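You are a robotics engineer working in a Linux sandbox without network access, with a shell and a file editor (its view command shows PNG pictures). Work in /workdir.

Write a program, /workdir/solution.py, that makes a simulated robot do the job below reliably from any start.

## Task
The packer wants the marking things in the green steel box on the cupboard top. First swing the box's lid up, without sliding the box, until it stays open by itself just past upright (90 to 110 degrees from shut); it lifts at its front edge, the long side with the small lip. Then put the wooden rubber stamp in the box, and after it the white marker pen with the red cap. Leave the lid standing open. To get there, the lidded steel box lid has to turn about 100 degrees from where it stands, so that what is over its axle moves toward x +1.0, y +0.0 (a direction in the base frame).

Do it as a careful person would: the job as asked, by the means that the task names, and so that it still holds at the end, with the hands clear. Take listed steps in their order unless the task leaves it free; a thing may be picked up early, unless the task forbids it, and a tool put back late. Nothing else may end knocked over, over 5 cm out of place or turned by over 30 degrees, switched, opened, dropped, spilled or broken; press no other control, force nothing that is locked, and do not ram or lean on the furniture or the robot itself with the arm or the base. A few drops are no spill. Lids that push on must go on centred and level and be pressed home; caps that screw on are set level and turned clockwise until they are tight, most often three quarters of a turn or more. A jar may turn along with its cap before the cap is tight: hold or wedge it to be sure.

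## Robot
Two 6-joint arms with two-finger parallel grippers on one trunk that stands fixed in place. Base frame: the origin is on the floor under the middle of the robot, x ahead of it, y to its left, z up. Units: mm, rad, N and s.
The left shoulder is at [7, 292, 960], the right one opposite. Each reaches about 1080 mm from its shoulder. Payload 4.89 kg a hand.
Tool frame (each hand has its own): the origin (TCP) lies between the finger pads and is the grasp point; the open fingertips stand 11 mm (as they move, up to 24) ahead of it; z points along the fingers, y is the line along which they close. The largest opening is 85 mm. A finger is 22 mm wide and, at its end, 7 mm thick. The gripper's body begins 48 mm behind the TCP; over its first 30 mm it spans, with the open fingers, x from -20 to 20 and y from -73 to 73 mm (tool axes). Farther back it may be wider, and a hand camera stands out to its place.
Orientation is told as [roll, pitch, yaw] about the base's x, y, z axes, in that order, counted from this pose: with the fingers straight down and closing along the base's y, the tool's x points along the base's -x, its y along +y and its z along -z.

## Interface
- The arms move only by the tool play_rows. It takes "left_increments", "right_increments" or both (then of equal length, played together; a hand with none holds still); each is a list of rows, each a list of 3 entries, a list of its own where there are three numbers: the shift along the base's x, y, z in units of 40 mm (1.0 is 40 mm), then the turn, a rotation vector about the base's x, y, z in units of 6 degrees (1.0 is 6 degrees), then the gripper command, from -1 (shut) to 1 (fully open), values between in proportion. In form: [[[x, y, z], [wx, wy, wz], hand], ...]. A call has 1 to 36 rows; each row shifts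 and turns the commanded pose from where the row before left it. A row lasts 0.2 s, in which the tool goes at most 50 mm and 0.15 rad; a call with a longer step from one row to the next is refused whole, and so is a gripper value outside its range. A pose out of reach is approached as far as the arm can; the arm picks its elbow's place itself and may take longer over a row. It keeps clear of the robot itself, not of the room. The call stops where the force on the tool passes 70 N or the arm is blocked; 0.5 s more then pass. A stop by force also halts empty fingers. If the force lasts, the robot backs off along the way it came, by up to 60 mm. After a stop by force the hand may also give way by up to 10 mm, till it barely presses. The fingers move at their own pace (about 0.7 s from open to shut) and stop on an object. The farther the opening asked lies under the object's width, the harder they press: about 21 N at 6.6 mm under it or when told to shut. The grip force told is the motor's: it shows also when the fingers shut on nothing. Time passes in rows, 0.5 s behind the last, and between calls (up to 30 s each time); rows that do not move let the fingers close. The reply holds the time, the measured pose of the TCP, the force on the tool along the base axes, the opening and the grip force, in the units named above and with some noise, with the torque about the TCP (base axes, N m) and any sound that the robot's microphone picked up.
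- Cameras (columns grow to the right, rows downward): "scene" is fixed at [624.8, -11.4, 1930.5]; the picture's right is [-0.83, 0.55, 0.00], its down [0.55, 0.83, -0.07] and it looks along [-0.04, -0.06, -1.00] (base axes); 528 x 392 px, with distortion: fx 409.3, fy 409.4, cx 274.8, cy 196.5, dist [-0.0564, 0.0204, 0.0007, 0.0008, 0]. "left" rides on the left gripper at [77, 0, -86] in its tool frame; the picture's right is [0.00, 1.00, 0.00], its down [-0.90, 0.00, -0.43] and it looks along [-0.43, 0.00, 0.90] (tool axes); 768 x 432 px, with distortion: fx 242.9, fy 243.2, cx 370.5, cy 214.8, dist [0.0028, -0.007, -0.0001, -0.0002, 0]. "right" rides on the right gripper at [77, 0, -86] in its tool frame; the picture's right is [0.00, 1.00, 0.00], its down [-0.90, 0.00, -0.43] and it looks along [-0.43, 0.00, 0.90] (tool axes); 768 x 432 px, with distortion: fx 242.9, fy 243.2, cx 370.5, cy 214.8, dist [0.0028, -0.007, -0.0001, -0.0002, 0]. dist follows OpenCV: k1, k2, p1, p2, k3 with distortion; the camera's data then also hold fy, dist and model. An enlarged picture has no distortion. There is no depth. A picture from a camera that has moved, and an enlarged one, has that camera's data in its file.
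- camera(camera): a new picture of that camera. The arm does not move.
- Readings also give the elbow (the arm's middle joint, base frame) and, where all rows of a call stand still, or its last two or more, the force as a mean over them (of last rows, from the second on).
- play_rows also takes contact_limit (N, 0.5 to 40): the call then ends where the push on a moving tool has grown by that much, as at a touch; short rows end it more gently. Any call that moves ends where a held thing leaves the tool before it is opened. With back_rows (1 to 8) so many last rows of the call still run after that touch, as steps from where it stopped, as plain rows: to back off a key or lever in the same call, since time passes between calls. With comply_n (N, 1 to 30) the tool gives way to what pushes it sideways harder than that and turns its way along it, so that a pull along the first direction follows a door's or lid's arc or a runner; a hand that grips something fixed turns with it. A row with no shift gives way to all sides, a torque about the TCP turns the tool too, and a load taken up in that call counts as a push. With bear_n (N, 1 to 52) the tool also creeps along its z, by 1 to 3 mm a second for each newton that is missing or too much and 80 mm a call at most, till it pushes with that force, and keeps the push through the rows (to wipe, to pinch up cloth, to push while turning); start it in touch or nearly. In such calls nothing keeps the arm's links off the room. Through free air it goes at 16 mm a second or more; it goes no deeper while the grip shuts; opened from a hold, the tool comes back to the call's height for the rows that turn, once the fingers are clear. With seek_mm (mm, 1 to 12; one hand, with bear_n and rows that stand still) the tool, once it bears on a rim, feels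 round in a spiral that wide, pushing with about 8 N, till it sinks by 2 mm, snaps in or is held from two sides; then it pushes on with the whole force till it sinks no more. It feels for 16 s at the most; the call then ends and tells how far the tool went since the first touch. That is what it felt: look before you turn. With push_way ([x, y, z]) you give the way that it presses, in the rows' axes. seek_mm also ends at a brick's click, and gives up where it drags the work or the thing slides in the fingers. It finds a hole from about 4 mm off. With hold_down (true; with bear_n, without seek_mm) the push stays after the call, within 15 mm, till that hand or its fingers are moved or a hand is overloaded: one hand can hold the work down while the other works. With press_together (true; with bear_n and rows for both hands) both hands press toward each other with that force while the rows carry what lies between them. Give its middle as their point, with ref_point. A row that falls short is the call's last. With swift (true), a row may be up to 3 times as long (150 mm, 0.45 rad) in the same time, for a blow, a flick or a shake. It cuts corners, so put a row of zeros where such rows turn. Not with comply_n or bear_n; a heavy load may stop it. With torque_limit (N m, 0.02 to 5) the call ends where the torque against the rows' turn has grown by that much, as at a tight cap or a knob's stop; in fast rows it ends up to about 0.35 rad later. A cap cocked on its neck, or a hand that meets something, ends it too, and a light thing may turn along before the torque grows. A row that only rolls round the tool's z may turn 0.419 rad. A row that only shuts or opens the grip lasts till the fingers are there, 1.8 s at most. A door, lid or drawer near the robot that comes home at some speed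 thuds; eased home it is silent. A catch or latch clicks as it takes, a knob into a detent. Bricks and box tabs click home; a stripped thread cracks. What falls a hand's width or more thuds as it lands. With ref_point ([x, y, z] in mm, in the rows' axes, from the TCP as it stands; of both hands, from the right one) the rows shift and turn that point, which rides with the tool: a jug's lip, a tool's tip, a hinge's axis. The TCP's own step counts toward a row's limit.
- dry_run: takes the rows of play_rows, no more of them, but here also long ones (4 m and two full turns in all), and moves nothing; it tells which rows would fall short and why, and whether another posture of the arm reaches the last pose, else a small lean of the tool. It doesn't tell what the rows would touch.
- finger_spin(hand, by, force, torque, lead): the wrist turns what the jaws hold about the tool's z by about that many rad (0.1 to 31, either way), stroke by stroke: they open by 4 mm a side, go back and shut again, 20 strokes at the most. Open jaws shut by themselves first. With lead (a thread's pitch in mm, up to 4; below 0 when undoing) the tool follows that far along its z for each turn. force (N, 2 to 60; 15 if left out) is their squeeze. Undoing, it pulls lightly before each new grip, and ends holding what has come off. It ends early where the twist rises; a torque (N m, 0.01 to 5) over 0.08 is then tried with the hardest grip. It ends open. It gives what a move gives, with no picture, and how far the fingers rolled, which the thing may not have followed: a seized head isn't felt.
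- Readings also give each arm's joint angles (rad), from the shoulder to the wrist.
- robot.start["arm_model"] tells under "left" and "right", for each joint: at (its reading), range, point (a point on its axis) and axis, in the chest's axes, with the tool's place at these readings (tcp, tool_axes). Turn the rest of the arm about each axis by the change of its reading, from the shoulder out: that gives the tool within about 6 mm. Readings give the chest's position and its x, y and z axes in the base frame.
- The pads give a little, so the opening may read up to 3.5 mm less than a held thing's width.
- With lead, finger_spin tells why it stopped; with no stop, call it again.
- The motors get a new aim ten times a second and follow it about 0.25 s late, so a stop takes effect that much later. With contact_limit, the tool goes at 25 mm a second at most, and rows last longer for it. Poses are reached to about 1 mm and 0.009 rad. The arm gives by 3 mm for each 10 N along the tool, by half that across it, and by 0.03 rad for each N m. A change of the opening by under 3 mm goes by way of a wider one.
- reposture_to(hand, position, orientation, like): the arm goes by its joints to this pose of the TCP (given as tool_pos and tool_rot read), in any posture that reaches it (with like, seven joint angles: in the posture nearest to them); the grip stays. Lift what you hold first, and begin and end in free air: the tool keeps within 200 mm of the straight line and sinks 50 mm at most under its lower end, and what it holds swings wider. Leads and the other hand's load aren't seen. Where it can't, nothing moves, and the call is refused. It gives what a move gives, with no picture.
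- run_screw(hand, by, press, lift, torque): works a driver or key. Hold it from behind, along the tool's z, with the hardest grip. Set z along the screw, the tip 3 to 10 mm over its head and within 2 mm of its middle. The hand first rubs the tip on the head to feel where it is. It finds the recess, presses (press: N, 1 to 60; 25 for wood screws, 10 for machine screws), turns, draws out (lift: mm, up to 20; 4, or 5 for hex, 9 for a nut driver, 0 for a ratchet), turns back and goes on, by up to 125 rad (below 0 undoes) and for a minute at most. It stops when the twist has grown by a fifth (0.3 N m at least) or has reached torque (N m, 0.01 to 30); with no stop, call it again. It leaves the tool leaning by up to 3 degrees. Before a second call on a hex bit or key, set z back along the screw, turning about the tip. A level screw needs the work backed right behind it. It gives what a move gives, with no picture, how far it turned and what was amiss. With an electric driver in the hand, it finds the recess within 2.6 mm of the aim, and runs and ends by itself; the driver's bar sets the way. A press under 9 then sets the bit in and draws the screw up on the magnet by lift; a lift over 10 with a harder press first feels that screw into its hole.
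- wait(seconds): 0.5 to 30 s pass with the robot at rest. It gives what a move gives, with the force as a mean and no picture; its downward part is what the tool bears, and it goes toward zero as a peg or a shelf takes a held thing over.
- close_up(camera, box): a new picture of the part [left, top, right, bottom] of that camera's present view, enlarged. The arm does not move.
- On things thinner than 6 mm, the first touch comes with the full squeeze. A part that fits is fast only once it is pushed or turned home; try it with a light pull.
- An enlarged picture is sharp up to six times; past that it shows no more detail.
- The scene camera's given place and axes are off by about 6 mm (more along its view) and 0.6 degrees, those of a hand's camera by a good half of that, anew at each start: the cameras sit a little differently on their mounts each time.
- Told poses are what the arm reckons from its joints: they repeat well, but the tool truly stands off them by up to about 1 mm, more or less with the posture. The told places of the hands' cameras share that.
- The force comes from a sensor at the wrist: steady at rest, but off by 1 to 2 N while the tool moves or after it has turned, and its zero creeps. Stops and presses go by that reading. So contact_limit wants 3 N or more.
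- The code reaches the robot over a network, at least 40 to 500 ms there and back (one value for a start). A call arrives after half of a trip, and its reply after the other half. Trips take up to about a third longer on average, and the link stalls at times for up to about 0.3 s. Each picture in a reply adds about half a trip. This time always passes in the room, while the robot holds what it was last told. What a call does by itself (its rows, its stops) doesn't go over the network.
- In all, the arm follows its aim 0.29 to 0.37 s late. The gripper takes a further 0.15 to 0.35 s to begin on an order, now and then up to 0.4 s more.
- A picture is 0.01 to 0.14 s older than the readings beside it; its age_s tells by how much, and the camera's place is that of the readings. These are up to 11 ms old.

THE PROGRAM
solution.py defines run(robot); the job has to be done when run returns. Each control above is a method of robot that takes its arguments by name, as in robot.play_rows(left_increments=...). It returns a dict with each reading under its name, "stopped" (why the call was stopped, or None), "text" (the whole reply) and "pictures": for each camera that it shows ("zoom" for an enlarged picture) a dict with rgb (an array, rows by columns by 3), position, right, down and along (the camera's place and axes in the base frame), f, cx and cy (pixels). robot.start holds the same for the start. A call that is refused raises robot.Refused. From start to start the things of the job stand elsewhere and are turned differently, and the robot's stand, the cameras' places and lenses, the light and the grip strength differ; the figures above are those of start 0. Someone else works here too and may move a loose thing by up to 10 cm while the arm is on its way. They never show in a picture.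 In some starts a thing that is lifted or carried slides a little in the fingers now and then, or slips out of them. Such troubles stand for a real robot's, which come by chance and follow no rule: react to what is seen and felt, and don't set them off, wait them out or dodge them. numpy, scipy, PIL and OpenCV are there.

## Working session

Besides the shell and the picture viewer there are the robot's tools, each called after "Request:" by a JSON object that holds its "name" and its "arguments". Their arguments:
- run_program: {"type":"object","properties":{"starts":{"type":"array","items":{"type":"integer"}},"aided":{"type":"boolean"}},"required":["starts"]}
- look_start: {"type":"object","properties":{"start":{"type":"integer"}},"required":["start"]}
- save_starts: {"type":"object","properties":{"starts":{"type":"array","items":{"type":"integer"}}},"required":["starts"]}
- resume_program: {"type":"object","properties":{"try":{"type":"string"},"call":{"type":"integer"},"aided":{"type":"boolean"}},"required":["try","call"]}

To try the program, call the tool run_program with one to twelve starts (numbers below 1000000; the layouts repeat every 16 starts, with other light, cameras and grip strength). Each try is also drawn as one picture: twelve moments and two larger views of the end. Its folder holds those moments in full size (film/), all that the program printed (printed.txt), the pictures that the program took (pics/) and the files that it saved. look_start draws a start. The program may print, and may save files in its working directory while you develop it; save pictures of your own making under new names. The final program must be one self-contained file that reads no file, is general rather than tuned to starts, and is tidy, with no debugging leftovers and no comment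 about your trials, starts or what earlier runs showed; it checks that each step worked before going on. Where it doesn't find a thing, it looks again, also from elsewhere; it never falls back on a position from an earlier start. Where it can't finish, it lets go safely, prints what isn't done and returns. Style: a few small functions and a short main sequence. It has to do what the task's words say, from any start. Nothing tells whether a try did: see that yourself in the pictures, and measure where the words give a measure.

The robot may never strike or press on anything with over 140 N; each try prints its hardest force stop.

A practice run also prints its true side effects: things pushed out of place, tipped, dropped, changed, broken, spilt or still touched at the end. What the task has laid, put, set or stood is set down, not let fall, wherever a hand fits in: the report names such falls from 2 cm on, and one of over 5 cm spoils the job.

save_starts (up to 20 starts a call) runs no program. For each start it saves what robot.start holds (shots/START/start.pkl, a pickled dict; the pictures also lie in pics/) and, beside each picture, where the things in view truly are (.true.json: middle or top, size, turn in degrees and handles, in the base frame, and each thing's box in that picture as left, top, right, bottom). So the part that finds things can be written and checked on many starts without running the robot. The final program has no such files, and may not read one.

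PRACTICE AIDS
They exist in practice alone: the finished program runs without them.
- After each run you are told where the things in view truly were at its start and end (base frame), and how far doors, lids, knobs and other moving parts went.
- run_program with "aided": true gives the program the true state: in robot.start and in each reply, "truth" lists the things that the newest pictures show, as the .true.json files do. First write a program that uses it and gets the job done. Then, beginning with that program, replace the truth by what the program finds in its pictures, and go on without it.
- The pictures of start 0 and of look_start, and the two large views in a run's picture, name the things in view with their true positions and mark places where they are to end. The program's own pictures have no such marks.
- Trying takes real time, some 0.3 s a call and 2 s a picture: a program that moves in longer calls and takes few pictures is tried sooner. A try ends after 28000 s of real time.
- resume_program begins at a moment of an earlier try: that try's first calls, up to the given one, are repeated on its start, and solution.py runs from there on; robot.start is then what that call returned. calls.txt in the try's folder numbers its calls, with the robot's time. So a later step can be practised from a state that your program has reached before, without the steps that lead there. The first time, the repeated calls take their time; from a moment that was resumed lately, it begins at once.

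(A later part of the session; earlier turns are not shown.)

```bash
cd /workdir/dev; cat main.py
```

```text
"""Swing the green box's lid open, then put the rubber stamp and the marker pen in the box.

Lengths are in mm and angles in degrees. A pose is a 4x4 matrix in the base frame, and most
helpers take stacks of poses too. A ball is a row (x, y, z, radius).
"""
from functools import partial
from itertools import product

import cv2
import numpy as np
from numpy.linalg import inv, norm
from scipy import ndimage
from scipy.optimize import least_squares
from scipy.spatial import cKDTree
from scipy.spatial.transform import Rotation

X, Y, Z = np.eye(3)
DOWN = np.diag([-1.0, 1.0, -1.0, 1.0])  # the tool with its fingers straight down
CAMERA = np.array([77.0, 0.0, -86.0])  # a hand camera's place in the tool frame
WORKTOP = 850.0  # first guess of the cupboard's height; the box's fit measures it
AREA = np.array([[-75, -750], [355, 750]])  # the part of the top that is searched, from the box
STANDOFF = 80.0  # length of the guarded last stretch to a grasp
SURE = 0.21  # match score from which a thing counts as seen


class NotDone(Exception):
    """A step of the job could not be finished."""


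# ---------------------------------------------------------------- geometry

def unit(vectors):
    return vectors / norm(vectors, axis=-1, keepdims=True)


def grid(*axes):
    """All combinations of the given values, one to a row."""
    return np.stack(np.meshgrid(*axes, indexing="ij"), -1).reshape(-1, len(axes)).astype(float)


def shift(offset):
    pose = np.tile(np.eye(4), np.shape(offset)[:-1] + (1, 1))
    pose[..., :3, 3] = offset
    return pose


def turn(axis, degrees):
    pose = np.tile(np.eye(4), np.shape(degrees) + (1, 1))
    pose[..., :3, :3] = Rotation.from_rotvec(np.multiply.outer(degrees, axis), degrees=True).as_matrix()
    return pose


def apply(pose, points):
    return points @ pose[..., :3, :3].swapaxes(-1, -2) + pose[..., None, :3, 3]


def line(start, end, spacing):
    return np.linspace(start, end, int(np.ceil(norm(end - start) / spacing)) + 1)


# ---------------------------------------------------------------- pictures

def above(value, level, softness):
    return 0.5 + 0.5 * np.tanh((value - level) / softness)


def wood_tone(tone):
    """The tone of the cupboard's wood: the reddest of the common browns, which cardboard is not."""
    browns = tone[(abs(tone - [4.5, -0.45, -0.45]) < [1, 0.25, 0.25]).all(-1)]
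    if not len(browns):
        return np.median(tone, (0, 1))
    return np.median(browns[abs(browns[:, 1] - np.percentile(browns[:, 1], 25)) < 0.07], 0)


class View:
    """A picture with its camera. Tones are logarithms, taken relative to the cupboard's wood."""

    def __init__(self, picture, wood=None):
        self.eye = np.array(picture["position"], float)
        self.axes = np.array([picture["right"], picture["down"], picture["along"]])
        self.focal = np.array([picture["f"], picture.get("fy", picture["f"])])
        self.middle = np.array([picture["cx"], picture["cy"]])
        self.dist = picture.get("dist", np.zeros(5))
        self.rgb = cv2.GaussianBlur(picture["rgb"].astype(np.float32), (0, 0), 0.8) + 2
        r, g, b = np.log(self.rgb).transpose(2, 0, 1)
        tone = np.dstack([g, g - r, b - g])
        self.wood = wood_tone(tone) if wood is None else wood
        self.tone = tone - self.wood
        light, u, v = self.tone.transpose(2, 0, 1)
        self.colours = {
            "beech": above(light + 5 * u - 3 * v, 0.15, 0.4) * above(0.17, u, 0.04) * above(0.16, abs(v + 0.09), 0.04),
            "red": above(-0.35, u, 0.15) * above(v, 0.15, 0.1),
            "white": above(0.16, abs(u - 0.35), 0.05) * above(v, 0.22, 0.06) * above(light, -0.1, 0.3)}
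        slope = (cv2.Sobel(tone, -1, 1, 0) + 1j * cv2.Sobel(tone, -1, 0, 1)) * np.float32([1, 3, 1.5])
        # Complex numbers: the size tells how clear an edge is, the angle is twice its normal's.
        self.edges = ndimage.gaussian_filter((slope ** 2).sum(2) / ((abs(slope) ** 2).sum(2) + 0.1), 0.8)

    def project(self, points):
        local = (points - self.eye) @ self.axes.T
        xy = local[..., :2] / np.maximum(local[..., 2:], 1)
        r2 = np.minimum((xy ** 2).sum(-1, keepdims=True), 4)
        return xy * (1 + self.dist[0] * r2 + self.dist[1] * r2 ** 2) * self.focal + self.middle

    def sample(self, image, points):
        """The image's values where these points of the room appear; 0 outside the picture."""
        pixels = self.project(points)
        return ndimage.map_coordinates(image, [pixels[..., 1], pixels[..., 0]], order=1)

    def ground(self, pixel, height):
        ray = np.r_[(pixel - self.middle) / self.focal, 1] @ self.axes
        return self.eye + ray * (height - self.eye[2]) / ray[2]

    def unobstructed(self, pixels):
        """Those of the pixels that are clear of the picture's border and of a hand camera's own gripper."""
        across, down = ((pixels - self.middle) / self.focal).T
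        inside = ((pixels > 1) & (pixels < np.subtract(self.rgb.shape[1::-1], 2))).all(1)
        return pixels[inside & (down < np.where(abs(across) < 0.25, 0.67, 0.1))]

    def green_outline(self):
        """The pixels on the outline of the large patches of vivid green."""
        r, g, b = self.rgb.transpose(2, 0, 1)
        greenness = g / np.maximum(r, b) * (g > 20)
        patches, _ = ndimage.label(greenness > 1.12)
        vivid = np.bincount(patches.ravel(), greenness.ravel() > 1.45)
        mask = (vivid > max(600, 0.2 * vivid.max()))[patches]
        contours, _ = cv2.findContours(mask.astype(np.uint8), cv2.RETR_EXTERNAL, cv2.CHAIN_APPROX_NONE)
        return np.concatenate([np.empty((0, 2))] + [contour[:, 0] for contour in contours])

    def bare(self, or_vivid=False):
        """Where bare wood shows; on request also vivid colours, which the cards and the box have."""
        light, u, v = cv2.GaussianBlur(self.tone, (0, 0), 1.2).transpose(2, 0, 1)
        mask = (abs(u) < 0.085) & (v > -0.17) & (v < 0.1) & (light > -0.6)
        if or_vivid:
            mask |= ((abs(u - 0.9 * v) > 0.3) | (v > 0.75)) & (light > -0.8)
        return ndimage.binary_opening(ndimage.binary_closing(mask, iterations=2), iterations=3).astype(np.float32)


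def camera_offset(view, tool):
    """How far a hand camera sits from its told place (tool axes), from the open fingers' edges."""
    edges = [((-11, 42.6, -23), (-11, 42.6, 2), -1.5 * X), ((-6, 42.6, 10.7), (6, 42.6, 10.7), 1.5 * Z),
             ((11, 44.1, -23), (11, 44.1, 2), 0.8 * Y), ((11, 49.1, -25), (11, 49.1, 0), -0.8 * Y),
             ((11, 45, -27), (11, 48, -27), 1.2 * Z)]
    pairs = np.concatenate([[np.linspace(a, b, 6) + side * brighter for side in (1, -1)] for a, b, brighter in edges], 1)
    pairs = np.concatenate([pairs, pairs * [1, -1, 1]], 1)
    light, best = np.log(view.rgb.max(2) + 6), np.zeros(3)
    for steps in (np.arange(-10, 11), np.linspace(-1, 1, 9)):
        offsets = best + grid(steps, steps, steps)
        values = view.sample(light, apply(tool, pairs - offsets[:, None, None]))
        best = offsets[np.tanh(2 * (values[:, 0] - values[:, 1])).mean(1).argmax()]
    return best


# ---------------------------------------------------------------- the box and the things

def rounded_corners(half_x, half_y, z):
    angles = np.radians([0, 30, 60, 90])
    arc = np.c_[half_x - 7.5 + 7.5 * np.cos(angles), half_y - 7.5 + 7.5 * np.sin(angles), np.full(4, z)]
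    return np.concatenate([arc * signs for signs in grid((1, -1), (1, -1), [1])])


class Box:
    """The steel box. Its frame lies under its middle, with x toward the hinge.

    Its state is (x, y, z, yaw, lid angle).
    """
    HINGE = np.array([86.0, 0.0, 54.0])
    LIP_EDGE, RIM = np.array([[-177, 0, 2.3], [-171, 0, 0.6]])  # from the hinge, with the lid shut
    FLOOR = 4.0
    BODY = np.r_[rounded_corners(75.4, 115.4, 0), rounded_corners(84, 125, 53)]
    LID = np.r_[rounded_corners(84, 125, 54.5), rounded_corners(81.3, 122.3, 75.8), rounded_corners(78.7, 119.7, 79)]
    LIP = grid((-89.5, -83), (-35, 35), (56, 64))

    def __init__(self, place):
        self.state = np.r_[place, 0.0, 0.0]

    def poses(self, state=None):
        """The poses of the body and of the lid."""
        state = self.state if state is None else state
        body = shift(state[:3]) @ turn(Z, state[3])
        return body, body @ shift(self.HINGE) @ turn(Y, state[4]) @ shift(-self.HINGE)

    def misfit(self, state, outlines):
        """For each view, how many pixels its green outline lies outside that of the model."""
        body, lid = self.poses(state)
        rows = []
        for view, pixels in outlines:
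            distances = []
            for part in (apply(body, self.BODY), apply(lid, self.LID), apply(lid, self.LIP)):
                corners = view.project(part)
                hull = corners[cv2.convexHull(corners.astype(np.float32), returnPoints=False)[:, 0]]
                normals = unit(np.roll(hull, -1, 0) - hull)[:, ::-1] * [1, -1]
                distances.append((pixels @ normals.T - (hull * normals).sum(1)).max(1))
            rows.append(np.min(distances, 0) + 0.5)
        return np.array(rows)

    def refine(self, state, free, outlines):
        """The remaining misfit and the state, with its free entries adjusted to the outlines."""
        for scale in (10, 1):
            result = least_squares(lambda step: self.misfit(state + free * step, outlines).ravel(),
                                   np.zeros(5), loss="cauchy", f_scale=scale)
            state = state + free * result.x
        return result.cost, state

    def fit(self, views, with_height=False, with_lid=False):
        """Take the box's state from the views; tells whether the model explains them."""
        outlines = [(view, view.unobstructed(view.green_outline())) for view in views]
        outlines = [(view, pixels[np.arange(150) * len(pixels) // 150]) for view, pixels in outlines if len(pixels) > 150]
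        if not outlines:
            return False
        fits = [self.refine(np.r_[self.state[:4], angle], np.array([1, 1, with_height, 1, with_lid and angle > 0]), outlines)
                for angle in ((0, 30, 70, 105) if with_lid else self.state[4:])]
        state = min(fits, key=lambda fit: fit[0])[1]
        plausible = (abs(state - self.state) < [150, 150, 50, 45, 120]).all()
        explained = plausible and np.median((abs(self.misfit(state, outlines)) < 3).mean(1)) > 0.5
        if explained:
            self.state = state
        return explained

    def surface(self):
        cells = grid(np.linspace(-1, 1, 29), np.linspace(-1, 1, 43), np.linspace(0, 1, 10))
        wall = (abs(cells[:, :2]) == 1).any(1)
        body, lid = self.poses()
        return np.r_[apply(body, cells[wall] * ([75, 115, 53] + cells[wall, 2:] * [9, 10, 0])),
                     apply(lid, cells[wall | (cells[:, 2] == 1)] * [84, 125, 26] + 54 * Z),
                     apply(lid, grid([0], np.arange(-45, 46, 9), [98]))]

    def local(self, points):
        return apply(inv(self.poses()[0]), points)

    def is_open(self):
        return 90 <= self.state[4] <= 110

    def holds(self, thing):
        points = self.local(thing.surface())
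        return (abs(points[:, :2]) < [86, 127]).all() and points[:, 2].min() < 30

    def is_clear_of(self, thing):
        """Whether the thing keeps out of the place behind the hinge, where the open lid leans."""
        points = self.local(thing.surface())
        return not ((points[:, 0] > 84) & (abs(points[:, 1]) < 190)).any()


class Thing:
    """A turned shape along its own z axis, with a round head at the origin and maybe a block.

    Its state is (x, y, z, yaw, tilt, spin), or None while it is not known.
    profile: rows (z, radius, colour). rests: the (head height, tilt, spin, odds) it can lie at.
    grips: rows (point, width there, whether the jaws close along its axis, price).
    """

    def __init__(self, name, profile, rests, grips, block=None):
        self.name, self.rests, self.grips, self.block = name, rests, grips, block
        self.stations, self.radii, self.colours = map(np.array, zip(*sorted(profile)))
        self.head = np.interp(0, self.stations, self.radii)
        self.state = None
        # Bits of outline, each a point, a direction and how far from the point it runs.
        bits = [(z * Z, side * Z, r) for z, r, _ in profile if z < 0 for side in (1, -1)]
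        self.balls = np.array([(0, 0, z, r) for z, r, _ in profile], float)
        if block is not None:
            for axis, count in enumerate((5, 3, 1)):
                steps = [(np.arange(count) * 2 + 1) / count - 1 if i == axis else (-1, 1) for i in range(3)]
                bits += [(block[0] + step * block[1], np.eye(3)[axis], 0) for step in grid(*steps)]
            inner = block[0] + grid(np.linspace(-1, 1, 5), (-1, 1), (-1, 1)) * (block[1] - 3)
            self.balls = np.r_[self.balls, np.c_[inner, np.full(len(inner), 4)]]
        self.bits = [np.array(column, float) for column in zip(*bits)]
        self.middle = self.stations.mean() * Z

    def pose(self, state=None):
        state = self.state if state is None else state
        return shift(state[..., :3]) @ turn(Z, state[..., 3]) @ turn(Y, state[..., 4]) @ turn(Z, state[..., 5])

    def surface(self):
        points = self.balls[:, :3] + np.r_[np.eye(3), -np.eye(3)][:, None] * self.balls[:, 3:]
        return apply(self.pose(), points.reshape(-1, 3))

    def hidden(self, points, rays):
        """Which of its own points the thing covers, looking against these rays."""
        nearest = points + rays * np.maximum(-(points * rays).sum(-1, keepdims=True), 0)
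        ahead = points + 2 * rays
        radius = np.interp(ahead[..., 2], self.stations, self.radii, left=0, right=0)
        covered = (norm(nearest, axis=-1) < self.head - 0.6) | (norm(ahead[..., :2], axis=-1) < radius - 1)
        if self.block is not None:
            covered |= (abs(ahead - self.block[0]) < self.block[1] - 0.1).all(-1)
        return covered

    def match(self, view, poses):
        """How well the thing's outline and colours, at each pose, agree with one view."""
        ring = turn(view.axes[2], np.arange(0, 360, 15))[:, :3, :3] @ view.axes[0]
        points = np.r_[self.bits[0], 0 * ring]
        tangents = np.concatenate([np.tile(self.bits[1], (len(poses), 1, 1)), ring @ poses[:, :3, :3]], 1)
        radii = np.r_[self.bits[2], np.full(len(ring), self.head)]
        rays = unit(apply(inv(poses), view.eye[None]) - points)
        rim = points + unit(np.cross(tangents, rays)) * radii[:, None]
        seen = ~self.hidden(rim, rays)
        rim, further = apply(poses, rim), apply(poses, rim + tangents)
        course = np.angle((view.project(further) - view.project(rim)) @ [1, 1j])
        agreement = -(view.sample(view.edges, rim) * np.exp(-2j * course)).real * seen
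        body, head = (np.maximum(agreement[:, part].sum(1), 0) / (seen[:, part].sum(1) + 2)
                      for part in (np.s_[:-len(ring)], np.s_[-len(ring):]))
< truncated lines 301-512 >
...def around(self, thing, distance):
        """The corners of the part of the top within that distance of the thing's middle."""
        middle = (thing.pose() @ shift(thing.middle))[:2, 3]
        return np.clip(middle + [[-distance], [distance]], *(self.box.state[:2] + AREA))

    def look_near(self, thing):
        """Measure a thing from above its last place; tells whether it was seen."""
        expected = thing.state[:3]
        views = self.look_twice(expected)
        if norm(expected[:2] - self.box.state[:2]) < 150:
            self.box.fit(views)
        return thing.find(views, self.around(thing, 230), self.top)

    def locate(self, thing):
        """Measure where a thing is now: near its last place, else over the whole top."""
        if thing.state is not None and self.look_near(thing):
            return
        for height in (380, 300, 430, 340):
            if thing.find(self.survey(height), self.box.state[:2] + AREA, self.top):
                return
        raise NotDone(f"the {thing.name} was not found")

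    def floor_under(self, thing):
        """The height of what the thing lies on."""
        floor = self.top + Box.FLOOR * self.box.holds(thing)
        return max(floor, thing.surface()[:, 2].min() - 3)

    def gate(self, poses):
        """These hand poses shifted into the free air above the front of the top."""
        x, _, z = np.moveaxis(poses[..., :3, 3], -1, 0)
        return shift(np.stack([np.minimum(0, self.box.state[0] + 100 - x) - 120, 0 * x, self.top + 240 - z], -1)) @ poses

    def spare_spots(self, thing):
        """Rows (x, y, z, price) of bare places on the top; those with little room round them cost more."""
        room = self.crowding(carried=thing)(shift(self.bare_spots), np.array([[0, 0, 60, 15]]), 70)
        return np.c_[self.bare_spots, room]

    def box_spots(self, thing):
        """Spots in the box, and dearer ones outside for a new grip where the hand cannot enter it."""
        inside = apply(self.box.poses()[0], grid(np.arange(-30, 21, 10), np.arange(-80, 81, 10), [Box.FLOOR]))
        return np.r_[np.c_[inside, np.zeros(len(inside))], self.spare_spots(thing) + [0, 0, 0, 1500]]

    def crowding(self, carried=None):
        """A function that prices how near balls, at a stack of poses, come to anything on the top."""
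        things = [t.surface() for t in (self.stamp, self.marker) if t is not carried and t.state is not None]
        tree = cKDTree(np.concatenate([self.clutter, self.box.surface()] + things))

        def cost(poses, balls, margin):
            total = 0
            for centres, radius in zip(np.moveaxis(apply(poses, balls[:, :3]), -2, 0), balls[:, 3]):
                distance = tree.query(centres, distance_upper_bound=radius + margin)[0]
                if radius > 15.8:  # only fingertips and the things may come down to the top
                    distance = np.minimum(distance, centres[..., 2] - self.top)
                total = total + np.maximum(radius + margin - distance, 0) ** 3 / margin
            return total
        return cost


# ---------------------------------------------------------------- planning

def way_out(bench, poses):
    """Poses along the way from these hand poses back along the fingers and on to the gate."""
    back = [poses @ shift(-distance * Z) for distance in np.linspace(0, STANDOFF, 4)]
    return np.array(back + list(np.linspace(back[-1], bench.gate(poses), 5)[1:]))


def grasp_options(thing):
    """For each grip of the thing: hand poses with the fingertips just past it, their prices, and its width."""
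    yaw, tilt = thing.state[3:5]
    for point, width, along_axis, price in thing.grips:
        if along_axis and tilt == 0:
            continue
        headings = np.arange(-165, 166, 15) if tilt == 0 else (yaw + 90 * along_axis + np.array([0, 180])) % 360 - 180
        facing, lean, roll = grid(headings, np.arange(-60, 61, 10), (-16, -8, 0, 8, 16)).T
        poses = (shift(apply(thing.pose(), np.array([point]))) @ turn(Z, facing) @ turn(Y, -lean) @ turn(X, roll)
                 @ DOWN @ shift((width / 2 - 1 - fingertip(width)) * Z))
        yield poses, price + 0.02 * lean ** 2 + 0.15 * roll ** 2 + 0.003 * facing ** 2, width


def plan_grasp(bench, arm, thing, failed):
    """The hand pose and opening that grip the thing with most room and least leaning, and its width there."""
    crowding, plans = bench.crowding(), []
    for (nominal, prices, width), spare in product(grasp_options(thing), (34, 22, 12)):
        opening = width + spare
        corners = grid((-11, 11), (-opening / 2 - 7, opening / 2 + 7), [fingertip(width)])
        lift = np.maximum(bench.floor_under(thing) + 1.5 - apply(nominal, corners)[..., 2].min(1), 0)
        poses = shift(np.outer(lift, Z)) @ nominal
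        shallow = lift * abs(poses[:, 2, 2]) - 8 * abs(poses[:, 2, 0]) + 4 - width / 2
        way, balls = way_out(bench, poses), hand_balls(opening)
        cost = prices + 30 * np.maximum(shallow, 0) ** 2 + arm.strain(way).max(0)
        for pose in failed:
            cost += 600 * np.exp(-(norm(apply(poses - pose, balls[:, :3]), axis=-1).mean(1) / 30) ** 2)
        usable = cost < cost.min() + 700
        cost = cost[usable] + crowding(way[:, usable], balls, 12).sum(0)
        plans.append((cost.min(), poses[usable][cost.argmin()], opening, width))
    return min(plans, key=lambda plan: plan[0])[1:]


def plan_place(bench, arm, thing, grasp, balls, spots):
    """The hand pose that sets the thing down, as it lay at its grasp, on the best of these spots."""
    points = thing.surface()
    foot = np.r_[(points.min(0) + points.max(0))[:2] / 2, points[:, 2].min()]
    index, angle = grid(range(len(spots)), np.arange(-180, 180, 15)).T
    places, prices = spots[index.astype(int), :3], spots[index.astype(int), 3]
    poses = shift(places) @ turn(Z, angle) @ shift(-foot) @ grasp
    swing = np.degrees(abs(heading(poses) - heading(grasp)))
    crowding, way = bench.crowding(carried=thing), way_out(bench, poses)
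    cost = (prices + 0.3 * norm(places - foot, axis=1) + 0.2 * swing + arm.strain(way).max(0)
            + sum(crowding(shift(lift * Z) @ poses, balls, 20) for lift in (0, 30, 60))
            + crowding(way, hand_balls(arm.width + 20), 12).sum(0))
    return poses[cost.argmin()]


def cheapest_levels(cost):
    """The cheapest way through cost[step, level] from level 0 to level 0: its cost and levels."""
    total, links = np.r_[0, np.full(cost.shape[1] - 1, np.inf)], []
    for row in cost:
        climb = row.cumsum()
        options = (total + row)[:, None] + abs(climb[:, None] - climb)
        links.append(options.argmin(0))
        total = options.min(0)
    levels = [0]
    for link in links[::-1]:
        levels.insert(0, link[levels[0]])
    return total[0], levels


def plan_route(bench, arm, thing, balls, goal):
    """Poses that carry the held thing to above the goal, as low as the clutter and the box allow."""
    start, end = arm.pose[:3, 3], goal[:3, 3]
    angles = line(np.zeros(1), np.degrees([heading(goal) - heading(arm.pose)]), 7)[:, 0]
    attitudes = turn(Z, angles) @ shift(-start) @ arm.pose
    lifts = np.arange(30, 270, 10)
    crowding, routes = bench.crowding(carried=thing), []
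    for via in (start, (3 * start + end) / 4, end, np.r_[start[0], end[1:]], np.r_[bench.box.state[0] - 30, start[1:]]):
        path = np.concatenate([shift(line(start, via, 18)[:-1]) @ attitudes[0], shift(via) @ attitudes,
                               shift(line(via, end, 18)[1:]) @ attitudes[-1]])
        poses = shift(np.outer(lifts, Z)) @ path[:, None]
        cost, levels = cheapest_levels(crowding(poses, balls, 22) + arm.strain(poses) + 5 + 0.2 * lifts)
        stops = sorted({(i, leaving, levels[i + leaving]) for i in range(len(path))
                        for leaving in range(1 + (levels[i] != levels[i + 1]))})
        routes.append((cost + 0.5 * norm(via - start), [poses[i, level] for i, _, level in stops]))
    return min(routes, key=lambda route: route[0])[1]


# ---------------------------------------------------------------- handling

def withdraw(bench, arm):
    arm.move(arm.pose @ shift(-STANDOFF * Z), step=20)
    arm.move(bench.gate(arm.pose))


def pick_up(bench, arm, thing, pose, width):
    """One try at gripping the thing, given up if it has moved or something is in the way."""
    if not (arm.move(bench.gate(pose)) and arm.move(pose @ shift(-STANDOFF * Z), step=5, contact_limit=6)):
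        return False
    nearby = bench.around(thing, 110)
    planned, thing.state = thing.state, thing.recheck(arm.look(), nearby)
    correction = (thing.state - planned)[:3]
    if norm(correction) > 10:
        return False
    pose = shift(correction) @ pose
    arrived = arm.move(pose, step=4, contact_limit=4) or norm(arm.pose[:3, 3] - pose[:3, 3]) < 2.5
    if not arrived or norm((thing.recheck(arm.look(), nearby) - thing.state)[:3]) > 25:
        return False
    opening = arm.opening
    arm.grip(0)
    held = abs(arm.width - width) < 4
    if not held:
        arm.grip(opening)
    return held


def lower(arm, height):
    """Lower the hand till it meets something; tells whether that was at about the expected height."""
    for limit in (3, 6):
        arm.move(shift((height - 12 - arm.pose[2, 3]) * Z) @ arm.pose, step=3, contact_limit=limit)
        if arm.pose[2, 3] < height + 12:
            return True
    return False


def set_down(bench, arm, thing, spots):
    """Carry the held thing to one of the spots and let go once it rests; where it is blocked, try another."""
    grasp, width = arm.pose, arm.width
    in_hand = inv(grasp) @ thing.pose()
    balls = np.r_[hand_balls(width), np.c_[apply(in_hand, thing.balls[:, :3]), thing.balls[:, 3]]]
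    for _ in range(5):
        goal = plan_place(bench, arm, thing, grasp, balls, spots)
        arrived = arm.move(*plan_route(bench, arm, thing, balls, goal), step=20)
        if arm.width < width / 2:
            print(f"The {thing.name} slipped from the fingers; looking for it.")
            break
        if arrived and lower(arm, goal[2, 3]):
            break
        spots[norm(spots[:, :2] - goal[:2, 3], axis=1) < 100, 3] += 3000
    thing.state[:3] = (arm.pose @ in_hand)[:3, 3]
    arm.grip(width + 20)


def bring(bench, thing, is_there, spots):
    """Pick the thing up and set it down until a look shows that it is where it should be."""
    failed = []
    bench.locate(thing)
    for _ in range(10):
        if is_there(thing):
            return
        arm = bench.arm_for(thing.state)
        pose, arm.opening, width = plan_grasp(bench, arm, thing, failed)
        if pick_up(bench, arm, thing, pose, width):
            set_down(bench, arm, thing, spots(thing))
        else:
            failed.append(pose)
        withdraw(bench, arm)
        bench.locate(thing)
    if not is_there(thing):
        raise NotDone(f"the {thing.name} could not be moved to its place")


def lid_finger(arm, hinge, point, angle, pitch, depth, below=0.0, opening=50.0):
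    """The hand pose with the lower finger `depth` in under a point of the lid, which stands at `angle`."""
    on_its_side = turn(X, 90 * arm.sign) @ turn(Y, -90) @ DOWN
    to_tcp = shift([depth - fingertip(opening), 0, opening / 2 - below])
    return hinge @ shift(apply(turn(Y, angle), point[None])[0]) @ turn(Y, pitch) @ to_tcp @ on_its_side


def feel_front(arm, hinge):
    """Touch the wall under the lip; gives the hinge's pose as felt, or None if the wall is not there."""
    far, before, near, wall, past = (lid_finger(arm, hinge, Box.LIP_EDGE, 0, 10, depth, below=8)
                                     for depth in (-110, -25, -2, 9.5, 15))
    arm.opening = 50
    if not (arm.move(shift(100 * Z) @ far, before) and arm.move(near, step=4, contact_limit=4)):
        return None
    if arm.move(past, step=1.5, contact_limit=3):
        return None
    return hinge @ shift(np.clip((arm.pose - wall)[:3, 3] @ hinge[:3, 0], -3, 3) * X)


def swing_lid(arm, hinge):
    """Lift the lid by its lip, slide the finger in under its rim and push it past upright."""
    lip, rim = partial(lid_finger, arm, hinge, Box.LIP_EDGE), partial(lid_finger, arm, hinge, Box.RIM)
    strokes = [(50, 3, [lip(0, 10, 5.2, below=8), lip(0, 10, 5.2)]),
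               (50, 40, [lip(angle, 10 + 1.24 * angle, np.interp(angle, [15, 50], [5.2, 8]))
                         for angle in np.linspace(1, 50, 21)]),
               (50, 3, [lip(50, 72, 18)]),
               (50, 40, [rim(50, pitch, depth) for pitch, depth in np.linspace((71, 12), (45, 24), 8)]
                + [rim(angle, 45, 24) for angle in np.linspace(52, 68, 6)]),
               (25, 2, [rim(70, 45, 24, opening=25)]),
               (25, 40, [rim(angle, 45, 24, opening=25) for angle in np.linspace(71, 100, 24)])]
    for opening, step, poses in strokes:
        arm.opening = opening
        if not arm.move(*poses, step=step):
            break
    arm.grip(50)


# ---------------------------------------------------------------- the job

def open_lid(bench):
    box = bench.box
    for thing in (bench.stamp, bench.marker):
        if thing.state is None:
            bench.locate(thing)
        if not box.is_clear_of(thing):
            bring(bench, thing, box.is_clear_of, bench.spare_spots)
    seen = box.fit(bench.look_twice(box.state[:3]), with_height=True)
    for height in (400, 420, 380, 400):
        if seen:
            arm = bench.arm_for(box.state)
            hinge = feel_front(arm, box.poses()[0] @ shift(Box.HINGE + 15 * arm.sign * Y))
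            if hinge is not None:
                swing_lid(arm, hinge)
            arm.move(arm.pose @ shift(-STANDOFF * Z), step=15)
            arm.move(shift((bench.top + 280 - arm.pose[2, 3]) * Z) @ arm.pose)
        seen = box.fit(bench.look_twice(box.state[:3], height), with_lid=True)
        if seen and box.is_open():
            return
    raise NotDone("the lid did not stay open")


def put_in_box(bench, thing):
    bring(bench, thing, bench.box.holds, bench.box_spots)


def final_check(bench):
    box = bench.box
    bench.locate(bench.stamp)
    seen = box.fit(bench.look_twice(box.state[:3], 400), with_lid=True)
    if not (seen and box.is_open() and box.holds(bench.stamp)):
        raise NotDone("the last look does not show the lid open and the stamp in the box")


def run(robot):
    bench = Bench(robot)
    steps = [("find the box", bench.explore),
             ("open the lid", lambda: open_lid(bench)),
             ("put the stamp in the box", lambda: put_in_box(bench, bench.stamp)),
             ("put the marker in the box", lambda: put_in_box(bench, bench.marker)),
             ("check the result", lambda: final_check(bench))]
    try:
        while steps:
            steps[0][1]()
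            print("Done:", steps.pop(0)[0])
    except (NotDone, robot.Refused) as reason:
        print(f"Stopped, as {reason}. Not done:", "; ".join(name for name, _ in steps))
    for arm in bench.arms:
        arm.park()
```

```bash
cd /workdir/dev; cat mk.sh; cat wrap.py; cat sm.py; cat ev.sh; ls /workdir /workdir/runs | tail -40
```

```text
#!/bin/bash
cd /workdir/dev; cat main.py wrap.py "$@" > ../solution.py; python3 -m py_compile ../solution.py && echo built


# ======== development wrapper ========
import pickle, time, traceback
TRUE, LOG = {}, []
_out = open('dev.txt', 'w')
import builtins
def print(*a):
    builtins.print(*a, file=_out, flush=True)
np.set_printoptions(precision=1, suppress=True, linewidth=200)
def _watch(r):
    for t in r.get('truth', None) or []:
        TRUE[t['name']] = t
class Proxy:
    def __init__(s, robot):
        s._r = robot; s.start = robot.start; s.Refused = robot.Refused; s.n = 0; s.clock = 0; _watch(robot.start)
    def __getattr__(s, name):
        def f(**k):
            r = getattr(s._r, name)(**k); s.n += 1; _watch(r); s.clock = r.get('clock', s.clock)
            if name == 'play_rows':
                side = 'left' if 'left_increments' in k else 'right'
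                if r['stopped']: print('   #%d STOP' % s.n, side, r['stopped'][:75], np.array(r[side + '_tool_pos']), 'F', r[side + '_ft_force'], 'w', r[side + '_grip_width'])
                if r.get('sound') or 'sound' in r['text']: print('   #%d SOUND' % s.n, [l for l in r['text'].split('\n') if 'sound' in l])
            return r
        return f
def _err(th):
    if th.state is None or th.name not in TRUE: return None
    t = TRUE[th.name]
    c = th.state[:3] if th.block is not None else apply(th.pose(), -58.5 * Z[None])[0]
    k = np.array(t['handles'][0] if th.block is not None else t['centre'])
    return 'err %s true %s tilt %s yaw %s' % (c - k, k, t['tilt'], t['yaw'])
def _patch(owner, name, after):
    old = getattr(owner, name) if not isinstance(owner, dict) else owner[name]
    def new(*a, **k):
        t0 = time.process_time(); r = old(*a, **k); after(r, time.process_time() - t0, *a, **k); return r
    if isinstance(owner, dict): owner[name] = new
    else: setattr(owner, name, new)
SC = []
_patch(Thing, 'search', lambda r, t, *a: SC.append(round(float(r[0]), 2)))
def _found(r, t, th, *a):
    print('#%d' % PX.n, 'find' if len(a) > 2 else 'recheck', th.name, SC, th.state, _err(th), '' if len(a) > 2 else r - th.state); SC.clear()
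_patch(Thing, 'find', _found); _patch(Thing, 'recheck', _found)
def _fit(r, t, box, *a, **k):
    T = TRUE.get('lidded steel box lid')
    print('#%d' % PX.n, 'box', r, box.state, T and ('err', box.state[:3] - (np.array(T['pivot']) - [86, 0, 54]), 'lid', T['now']))
_patch(Box, 'fit', _fit)
def _desc(p):
    return '%s hd %.0f lean %.0f' % (p[:3, 3], np.degrees(heading(p)), np.degrees(np.arccos(min(1, -p[2, 2]))))
G = globals()
_patch(G, 'plan_grasp', lambda r, t, b, arm, th, *a: print('#%d' % PX.n, 'GRASP', arm.side, _desc(r[0]), 'open', np.array(r[1:]), '%.1fs' % t))
_patch(G, 'plan_place', lambda r, t, *a: print('#%d' % PX.n, 'PLACE', _desc(r), '%.1fs' % t))
_patch(G, 'plan_route', lambda r, t, b, *a: print('#%d' % PX.n, 'ROUTE', len(r), 'top z %.0f' % max([0] + [p[2, 3] - b.top for p in r]), '%.1fs' % t))
_patch(G, 'pick_up', lambda r, t, b, arm, *a: print('#%d' % PX.n, 'picked', r, 'width', arm.width, _desc(arm.pose)))
_patch(G, 'set_down', lambda r, t, b, arm, *a: print('#%d' % PX.n, 'set down', _desc(arm.pose)))
_patch(G, 'swing_lid', lambda r, t, arm, *a: print('#%d' % PX.n, 'swung', _desc(arm.pose)))
_patch(Bench, 'map_clutter', lambda r, t, b, *a: print('clutter', len(b.clutter), 'spots', len(b.bare_spots)))
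_patch(Arm, 'look', lambda r, t, arm: None)
_run = run
def run(robot):
    global PX
    PX = Proxy(robot)
    try:
        if 'prelude' in G: G['prelude'](PX)
        _run(PX)
    except Exception:
        print(traceback.format_exc())
    print('END', {k: (t.get('centre'), t.get('tilt')) for k, t in TRUE.items() if 'stamp' in k or 'marker' in k})
    print('calls', PX.n, 'clock', PX.clock)
import sys,glob,re
for d in sorted(glob.glob('/workdir/runs/%s_start*'%sys.argv[1]),key=lambda d:int(d.split('start')[-1])):
    t=open(d+'/dev.txt').read(); L=t.split('\n')
    ev=[]
    for l in L:
        if 'picked False' in l: ev.append('nopick')
        if 'slipped' in l: ev.append('SLIP-'+l.split()[1])
        if ' None None' in l and 'find' in l: ev.append('nofind')
        if 'box False' in l: ev.append('nobox')
        if 'SOUND' in l: ev.append('sound')
        if 'Traceback' in l: ev.append('CRASH')
        if l.startswith('Stopped'): ev.append(l[:60])
        if 'STOP' in l and 'as much as' not in l and 'force on the tool changed' not in l: ev.append('stop:'+l.split('):')[-1][:30])
    lids=[float(re.findall(r'[-\d.]+',l.split(']')[0])[-1]) for l in L if ' box True' in l]
    print(d.split('/')[-1],'ok' if 'Done: check' in t else 'FAIL','picks',t.count('picked True'),'swings',t.count('swung'),'lid',lids[-1:] ,L[-2],*ev,end='')
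    e=[l for l in L if ' box True' in l]
    if len(e)<=2: print()
    else:
        P=[[float(x) for x in re.findall(r'-?\d+\.?\d*',l.split('[')[1].split(']')[0])[:2]]+[float(x) for x in re.findall(r'-?\d+\.?\d*',l.split('[')[2].split(']')[0])[:2]] for l in (e[0],e[-1])]
        print(' | box moved %.0f %.0f'%tuple(P[1][i]-P[1][i+2]-P[0][i]+P[0][i+2] for i in (0,1)))
#!/bin/bash
grep -v "recheck\|box True\|ROUTE\|set down\|changed by\|slipped\|clutter" /workdir/runs/$1/dev.txt | sed -n "${2:-/open the lid/},\$p" | sed 's/rubber //; s/ pen//; s/(np.float64(//; s/),)//; s/  */ /g' | cut -c1-165
022_start61
022_start62
022_start63
022_start64
022_start65
022_start66
022_start67
023_start62
024_start70
025_start68
025_start69
025_start71
025_start72
025_start73
025_start74
025_start75
025_start76
025_start77
025_start78
025_start79
025_start86
026_start79
027_start79
028_start79
029_start79
030_start79
031_start79
032_start80
032_start81
032_start82
032_start83
032_start84
032_start85
032_start87
032_start88
032_start89
032_start90
032_start91
032_start95
033_start79
```

```bash
cd /workdir/dev; sed -n 298,516p main.py
```

```text
        body, head = (np.maximum(agreement[:, part].sum(1), 0) / (seen[:, part].sum(1) + 2)
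                      for part in (np.s_[:-len(ring)], np.s_[-len(ring):]))
        outline = np.sqrt(body * head)
        axis = apply(poses, self.stations[:, None] * Z)
        shares = [view.sample(view.colours[c], axis[:, self.colours == c]).mean(1) for c in set(self.colours)]
        return outline * np.min(shares, 0)

    def search(self, views, corners, rest, wobble):
        """The best score and state at one way of resting, with the thing's middle in a rectangle."""
        def best_two(values):
            return np.sort(values, 0)[-2:].mean(0)

        rng = np.random.default_rng(0)
        reach = norm(self.middle)
        cells = grid(*(np.arange(low - reach, high + reach, 3) for low, high in corners.T), [rest[0]])
        colour = self.colours[self.stations == 0][0]
        odds = best_two([view.sample(view.colours[colour], cells) for view in views]).astype(float) ** 6 + 1e-9
        cells = rng.choice(cells, 2000, p=odds / odds.sum())
        states = np.c_[cells, rng.uniform(-180, 180, len(cells)), np.tile(rest[1:3], (len(cells), 1))]
        for spread in (6, 5, 4, 3, 2, 1.5, 1, 0.5, 0):
            poses = self.pose(states)
            off_rest = norm(states[:, [2, 4]] - rest[:2], axis=1)
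            scores = best_two([self.match(view, poses) for view in views]) * (0.88 + 0.12 * np.exp(-(off_rest / 5) ** 2))
            middles = (poses @ shift(self.middle))[:, :2, 3]
            scores *= ((corners[0] < middles) & (middles < corners[1])).all(1)
            leaders = states[np.argsort(-scores)[:25]]
            states = np.r_[leaders, np.repeat(leaders, 10, 0) + rng.normal(size=(250, 6)) * spread * np.array(wobble)]
        state = leaders[0]
        if norm(state[[2, 4]] - rest[:2]) < 9:
            state[[2, 4]] = rest[:2]
        return scores.max(), state

    def find(self, views, corners, top):
        """Take the thing's state from two or more views; tells whether it was seen."""
        found = [(odds, *self.search(views, corners, (top + height, tilt, spin), (1, 1, 0.5, 4, tilt > 0, 0)))
                 for height, tilt, spin, odds in self.rests]
        _, score, state = max(found, key=lambda row: row[0] * row[1])
        self.state = state if score > SURE else None
        return self.state is not None

    def recheck(self, view, corners):
        """Its state as one near view shows it; the known state if it does not show."""
        score, state = self.search([view], corners, self.state[[2, 4, 5]], (1, 1, 0, 4, 0, 0))
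        return state if score > SURE else self.state


def rubber_stamp():
    profile = zip((6, 0, -8, -13, -18, -24, -30, -36, -41), (14.4, 15.6, 14, 11.8, 9.8, 8.2, 7.5, 7.6, 8.1))
    return Thing("rubber stamp", [(z, r, "beech") for z, r in profile],
                 rests=[(62, 0, 0, 1), (16, 90, 90, 1), (16, 108, 0, 1), (55, 45, 90, 0.8)],
                 grips=[((0, 0, 0), 31.3, False, 0)] + [((x, 0, -53), 16.5, True, 150) for x in (-24, 24)],
                 block=(-52.5 * Z, np.array([30.5, 15.5, 7.5])))


def marker_pen():
    profile = ([(z, 9.3, "red") for z in (5, 0, -8, -16, -24, -31, -37)] + [(-122, 6.5, "red")]
               + [(z, r, "white") for z, r in np.linspace((-46, 8.4), (-114, 7.3), 9)])
    return Thing("marker pen", profile, rests=[(9, 90, 0, 1), (58, 67, 0, 0.8), (9, 113, 0, 0.8)],
                 grips=[((0, 0, z), 17.0, False, 0.03 * (z + 58) ** 2) for z in range(-103, -10, 15)])


# ---------------------------------------------------------------- the arms

def fingertip(opening):
    """How far the fingertips stand ahead of the TCP."""
    return np.interp(opening, [0, 17, 30, 42, 64, 85], [23.7, 24, 23.2, 22, 17.6, 10.7])


def hand_balls(opening):
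    """Balls that cover fingers, gripper, camera and wrist, in the tool frame."""
    half, tip = opening / 2, fingertip(opening)
    finger = np.array([(x, half + 6, tip - back, 7.5) for x in (-5, 5) for back in (7, 22)]
                      + [(0, half + 18, tip - 46, 17), (0, half / 2 + 42, tip - 68, 16), (0, half / 6 + 56, tip - 90, 16)])
    body = [(0, 0, -75, 30), (0, 0, -120, 40), (0, 0, -160, 40), (0, 0, -200, 40), (0, 0, -242, 55),
            (80, 0, -100, 21), (50, 0, -105, 18), (-45, 0, -102, 25)]
    return np.r_[finger, finger * [1, -1, 1, 1], body]


class Arm:
    def __init__(self, robot, side):
        self.robot, self.side, self.sign = robot, side, 1 if side == "left" else -1
        self.base = np.add(robot.start["arm_model"][side]["point"][0], robot.start["chest position"])
        self.opening, self.parked, self.wood, self.offset = 85.0, False, None, None
        self.read(robot.start)

    def read(self, reply):
        roll, pitch, yaw = np.degrees(reply[self.side + "_tool_rot"])
        self.pose = shift(reply[self.side + "_tool_pos"]) @ turn(Z, yaw) @ turn(Y, pitch) @ turn(X, roll) @ DOWN
        self.width = reply[self.side + "_grip_width"]

    def move(self, *poses, step=40.0, **options):
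        """Go through the poses, `step` mm a row; tells whether the last one was reached unhindered."""
        rows, self.parked = [], False
        for start, end in zip((self.pose,) + poses, poses):
            way = end[:3, 3] - start[:3, 3]
            spin = Rotation.from_matrix(end[:3, :3] @ start[:3, :3].T).as_rotvec(degrees=True)
            count = int(max(norm(way) / step, norm(spin) / 7.5)) + 1
            rows += [[(way / count / 40).tolist(), (spin / count / 6).tolist(), self.opening / 42.5 - 1]] * count
        for first in range(0, len(rows), 36):
            reply = self.robot.play_rows(**{self.side + "_increments": rows[first:first + 36]}, **options)
            self.read(reply)
            if reply["stopped"]:
                return False
        return norm(self.pose[:3, 3] - poses[-1][:3, 3]) < 8

    def grip(self, opening):
        self.opening = opening
        self.move(self.pose)

    def park(self):
        if not self.parked:
            self.parked = self.move(shift([470, 330 * self.sign, 1180]) @ turn(Y, -20) @ DOWN)

    def look(self):
        """A view from the hand camera. The first one, with open fingers, also calibrates it."""
        view = View(self.robot.camera(camera=self.side)["pictures"][self.side], self.wood)
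        if self.offset is None:
            self.wood, self.offset = view.wood, camera_offset(view, self.pose)
        view.eye += self.pose[:3, :3] @ self.offset
        return view

    def strain(self, poses):
        """0 for poses well within reach and of the wrist's range of roll, and steeply more beyond."""
        along = poses[..., :3, 2]
        wrist = poses[..., :3, 3] - 242 * along - self.base
        span = np.maximum(norm(wrist[..., :2], axis=-1), 134)
        bearing = np.arctan2(wrist[..., 1], wrist[..., 0]) + self.sign * np.arcsin(134 / span)
        across = np.stack([-np.sin(bearing), np.cos(bearing), 0 * bearing], -1)
        stretch = norm(wrist - 100 * unit(np.cross(along, across)), axis=-1)
        roll = np.degrees(abs(heading(poses) - bearing))
        return 20 * (np.maximum([stretch - 806, 250 - span, roll - 150], 0) ** 2).sum(0)


def heading(poses):
    """The hand's turn about the vertical, in radians."""
    return np.arctan2(-poses[..., 0, 1], poses[..., 1, 1])


# ---------------------------------------------------------------- the cupboard top

class Bench:
    """What is known of the cupboard top, and the looking that keeps it up to date."""

    def __init__(self, robot):
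        self.robot, self.arms = robot, [Arm(robot, "left"), Arm(robot, "right")]
        self.stamp, self.marker = rubber_stamp(), marker_pen()
        self.box = self.clutter = self.bare_spots = None

    @property
    def top(self):
        return self.box.state[2]

    def arm_for(self, point):
        """The arm on that point's side, with the other one out of its way."""
        near, far = self.arms if point[1] >= 0 else self.arms[::-1]
        far.park()
        return near

    def look_at(self, arm, point, height):
        """View a point of the top from as steeply above as the arm can, in front of the lid."""
        pitch = np.arange(5, 55, 5)
        eyes = [point[0], point[1], self.top + height] - np.outer(height * np.tan(np.radians(pitch + 15)), X)
        poses = shift(eyes) @ turn(Y, -pitch) @ DOWN @ shift(-CAMERA)
        arm.opening = 85
        arm.move(poses[np.argmin(arm.strain(poses) + np.maximum(poses[:, 0, 3] - self.box.state[0] - 20, 0))])
        return arm.look()

    def look_twice(self, point, height=320):
        arm = self.arm_for(point)
        return [self.look_at(arm, point + side * arm.sign * Y, height) for side in (70, -70)]

    def survey(self, height):
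        views = []
        for arm in self.arms:
            self.arm_for(arm.base)
            for x, y in ((10, 490), (80, 300), (10, 110)):
                views.append(self.look_at(arm, self.box.state[:3] + [x, y * arm.sign, 0], height))
        return views

    def explore(self):
        """Find the box, the things and the clutter round them."""
        for camera in ("scene", "left", "right"):
            for arm in self.arms:
                arm.park()
            view = View(self.robot.camera(camera=camera)["pictures"][camera])
            outline = view.green_outline()
            if not len(outline):
                continue
            self.box = Box(view.ground(outline.mean(0), WORKTOP + 60) - 60 * Z)
            views = self.survey(380)
            if self.box.fit(views, with_height=True):
                self.map_clutter(views)
                for thing in (self.stamp, self.marker):
                    thing.find(views, self.box.state[:2] + AREA, self.top)
                return
        raise NotDone("the green box was not found")

    def map_clutter(self, views):
        """Space is free where a view looks through it onto the top; the rest may be clutter."""
        axes = [np.arange(low, high + 1, 10) for low, high in AREA.T] + [np.arange(5, 260, 10)]
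        cells = grid(*axes) + self.box.state[:3]
        shape = [len(axis) for axis in axes]
        votes = sum((unit(view.eye - cells)[:, 2] > 0.55) & (view.sample(view.bare(or_vivid=True), cells) > 0.5)
                    for view in views).reshape(shape)
        solid = ndimage.binary_opening(votes == 0, np.ones((4, 4, 1)))
        standing = ndimage.binary_opening(votes <= (axes[2] < 90), np.ones((4, 4, 1))).cumprod(2)  # shade misleads low down
        solid &= ndimage.binary_dilation(standing, np.ones((9, 9, 1)))  # clutter stands, and may overhang a little
        self.clutter = cells[solid.ravel()]
        spots = apply(self.box.poses()[0], grid((-20, 10, 40), np.arange(-450, 451, 30), [0]))
        round_them = spots[:, None] + grid((-40, 0, 40), (-40, 0, 40), [0])
        wood = np.max([view.sample(view.bare(), round_them) for view in views], 0)
        self.bare_spots = spots[wood.mean(1) > 0.7]

    def around(self, thing, distance):
        """The corners of the part of the top within that distance of the thing's middle."""
        middle = (thing.pose() @ shift(thing.middle))[:2, 3]
        return np.clip(middle + [[-distance], [distance]], *(self.box.state[:2] + AREA))

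    def look_near(self, thing):
```

```bash
cd /workdir/dev; ./mk.sh
```

```text
built
```

Request:
{"name": "run_program", "arguments": {"starts": [92,93], "aided": true}}

```text
start 92: the program ran to its end; ended at 209 s after 101 calls; force stops 0; side effects: none; picture: runs/034_start92/film.png
truly, at the start (base frame, mm): lidded steel box lid middle [798.0, 0.0, 926.0], turned to -0.0 degrees (shut 0.0, open 105.0); rubber stamp middle [943.0, -392.0, 889.0], turned -174.0 degrees; marker pen middle [800.0, 240.0, 859.0], turned 180.0 degrees
truly, at the end (base frame, mm): lidded steel box lid middle [930.0, 0.0, 984.0], turned to 105.0 degrees (shut 0.0, open 105.0); rubber stamp middle [806.0, -46.0, 870.0], turned 124.0 degrees; cash box top [800.0, 0.0, 854.0], turned -90.0 degrees; marker pen middle [811.0, 41.0, 863.0], turned -136.0 degrees
truly, parts that move: lidded steel box lid turns from 0 (shut) to 105 (open) degrees: -0 at the start, -0 to 105 on the way, 105 at the end; kitchen scale tare button slides from 0 (shut) to 2 (open) mm: -0 at the start, -0 to -0 on the way, -0 at the end; right packing cupboard door turns from 0 (shut) to 108 (open) degrees: 0 at the start, 0 to 0 on the way, 0 at the end; spray bottle trigger turns from 0 (shut) to 20 (open) degrees: -0 at the start, -0 to -0 on the way, -0 at the end; left packing cupboard door turns from 0 (shut) to 108 (open) degrees: 0 at the start, 0 to 0 on the way, 0 at the end

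start 93: the program ran to its end; ended at 245 s after 109 calls; force stops 0; side effects: none; picture: runs/034_start93/film.png
truly, at the start (base frame, mm): lidded steel box lid middle [748.0, 0.0, 926.0], turned to -0.0 degrees (shut 0.0, open 105.0); rubber stamp middle [945.0, -142.0, 889.0], turned -5.0 degrees; marker pen middle [750.0, 240.0, 859.0], turned 180.0 degrees
truly, at the end (base frame, mm): lidded steel box lid middle [880.0, 0.0, 984.0], turned to 105.0 degrees (shut 0.0, open 105.0); rubber stamp middle [769.0, -70.0, 893.0], turned -5.0 degrees; cash box top [750.0, 0.0, 854.0], turned -90.0 degrees; marker pen middle [751.0, 54.0, 863.0], turned -136.0 degrees; order card middle [738.0, -370.0, 851.0], turned -86.0 degrees
truly, parts that move: lidded steel box lid turns from 0 (shut) to 105 (open) degrees: -0 at the start, -0 to 105 on the way, 105 at the end; kitchen scale tare button slides from 0 (shut) to 2 (open) mm: -0 at the start, -0 to -0 on the way, -0 at the end; spray bottle trigger turns from 0 (shut) to 20 (open) degrees: -0 at the start, -0 to -0 on the way, -0 at the end; right packing cupboard door turns from 0 (shut) to 108 (open) degrees: 0 at the start, 0 to 0 on the way, 0 at the end; left packing cupboard door turns from 0 (shut) to 108 (open) degrees: 0 at the start, 0 to 0 on the way, 0 at the end
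```

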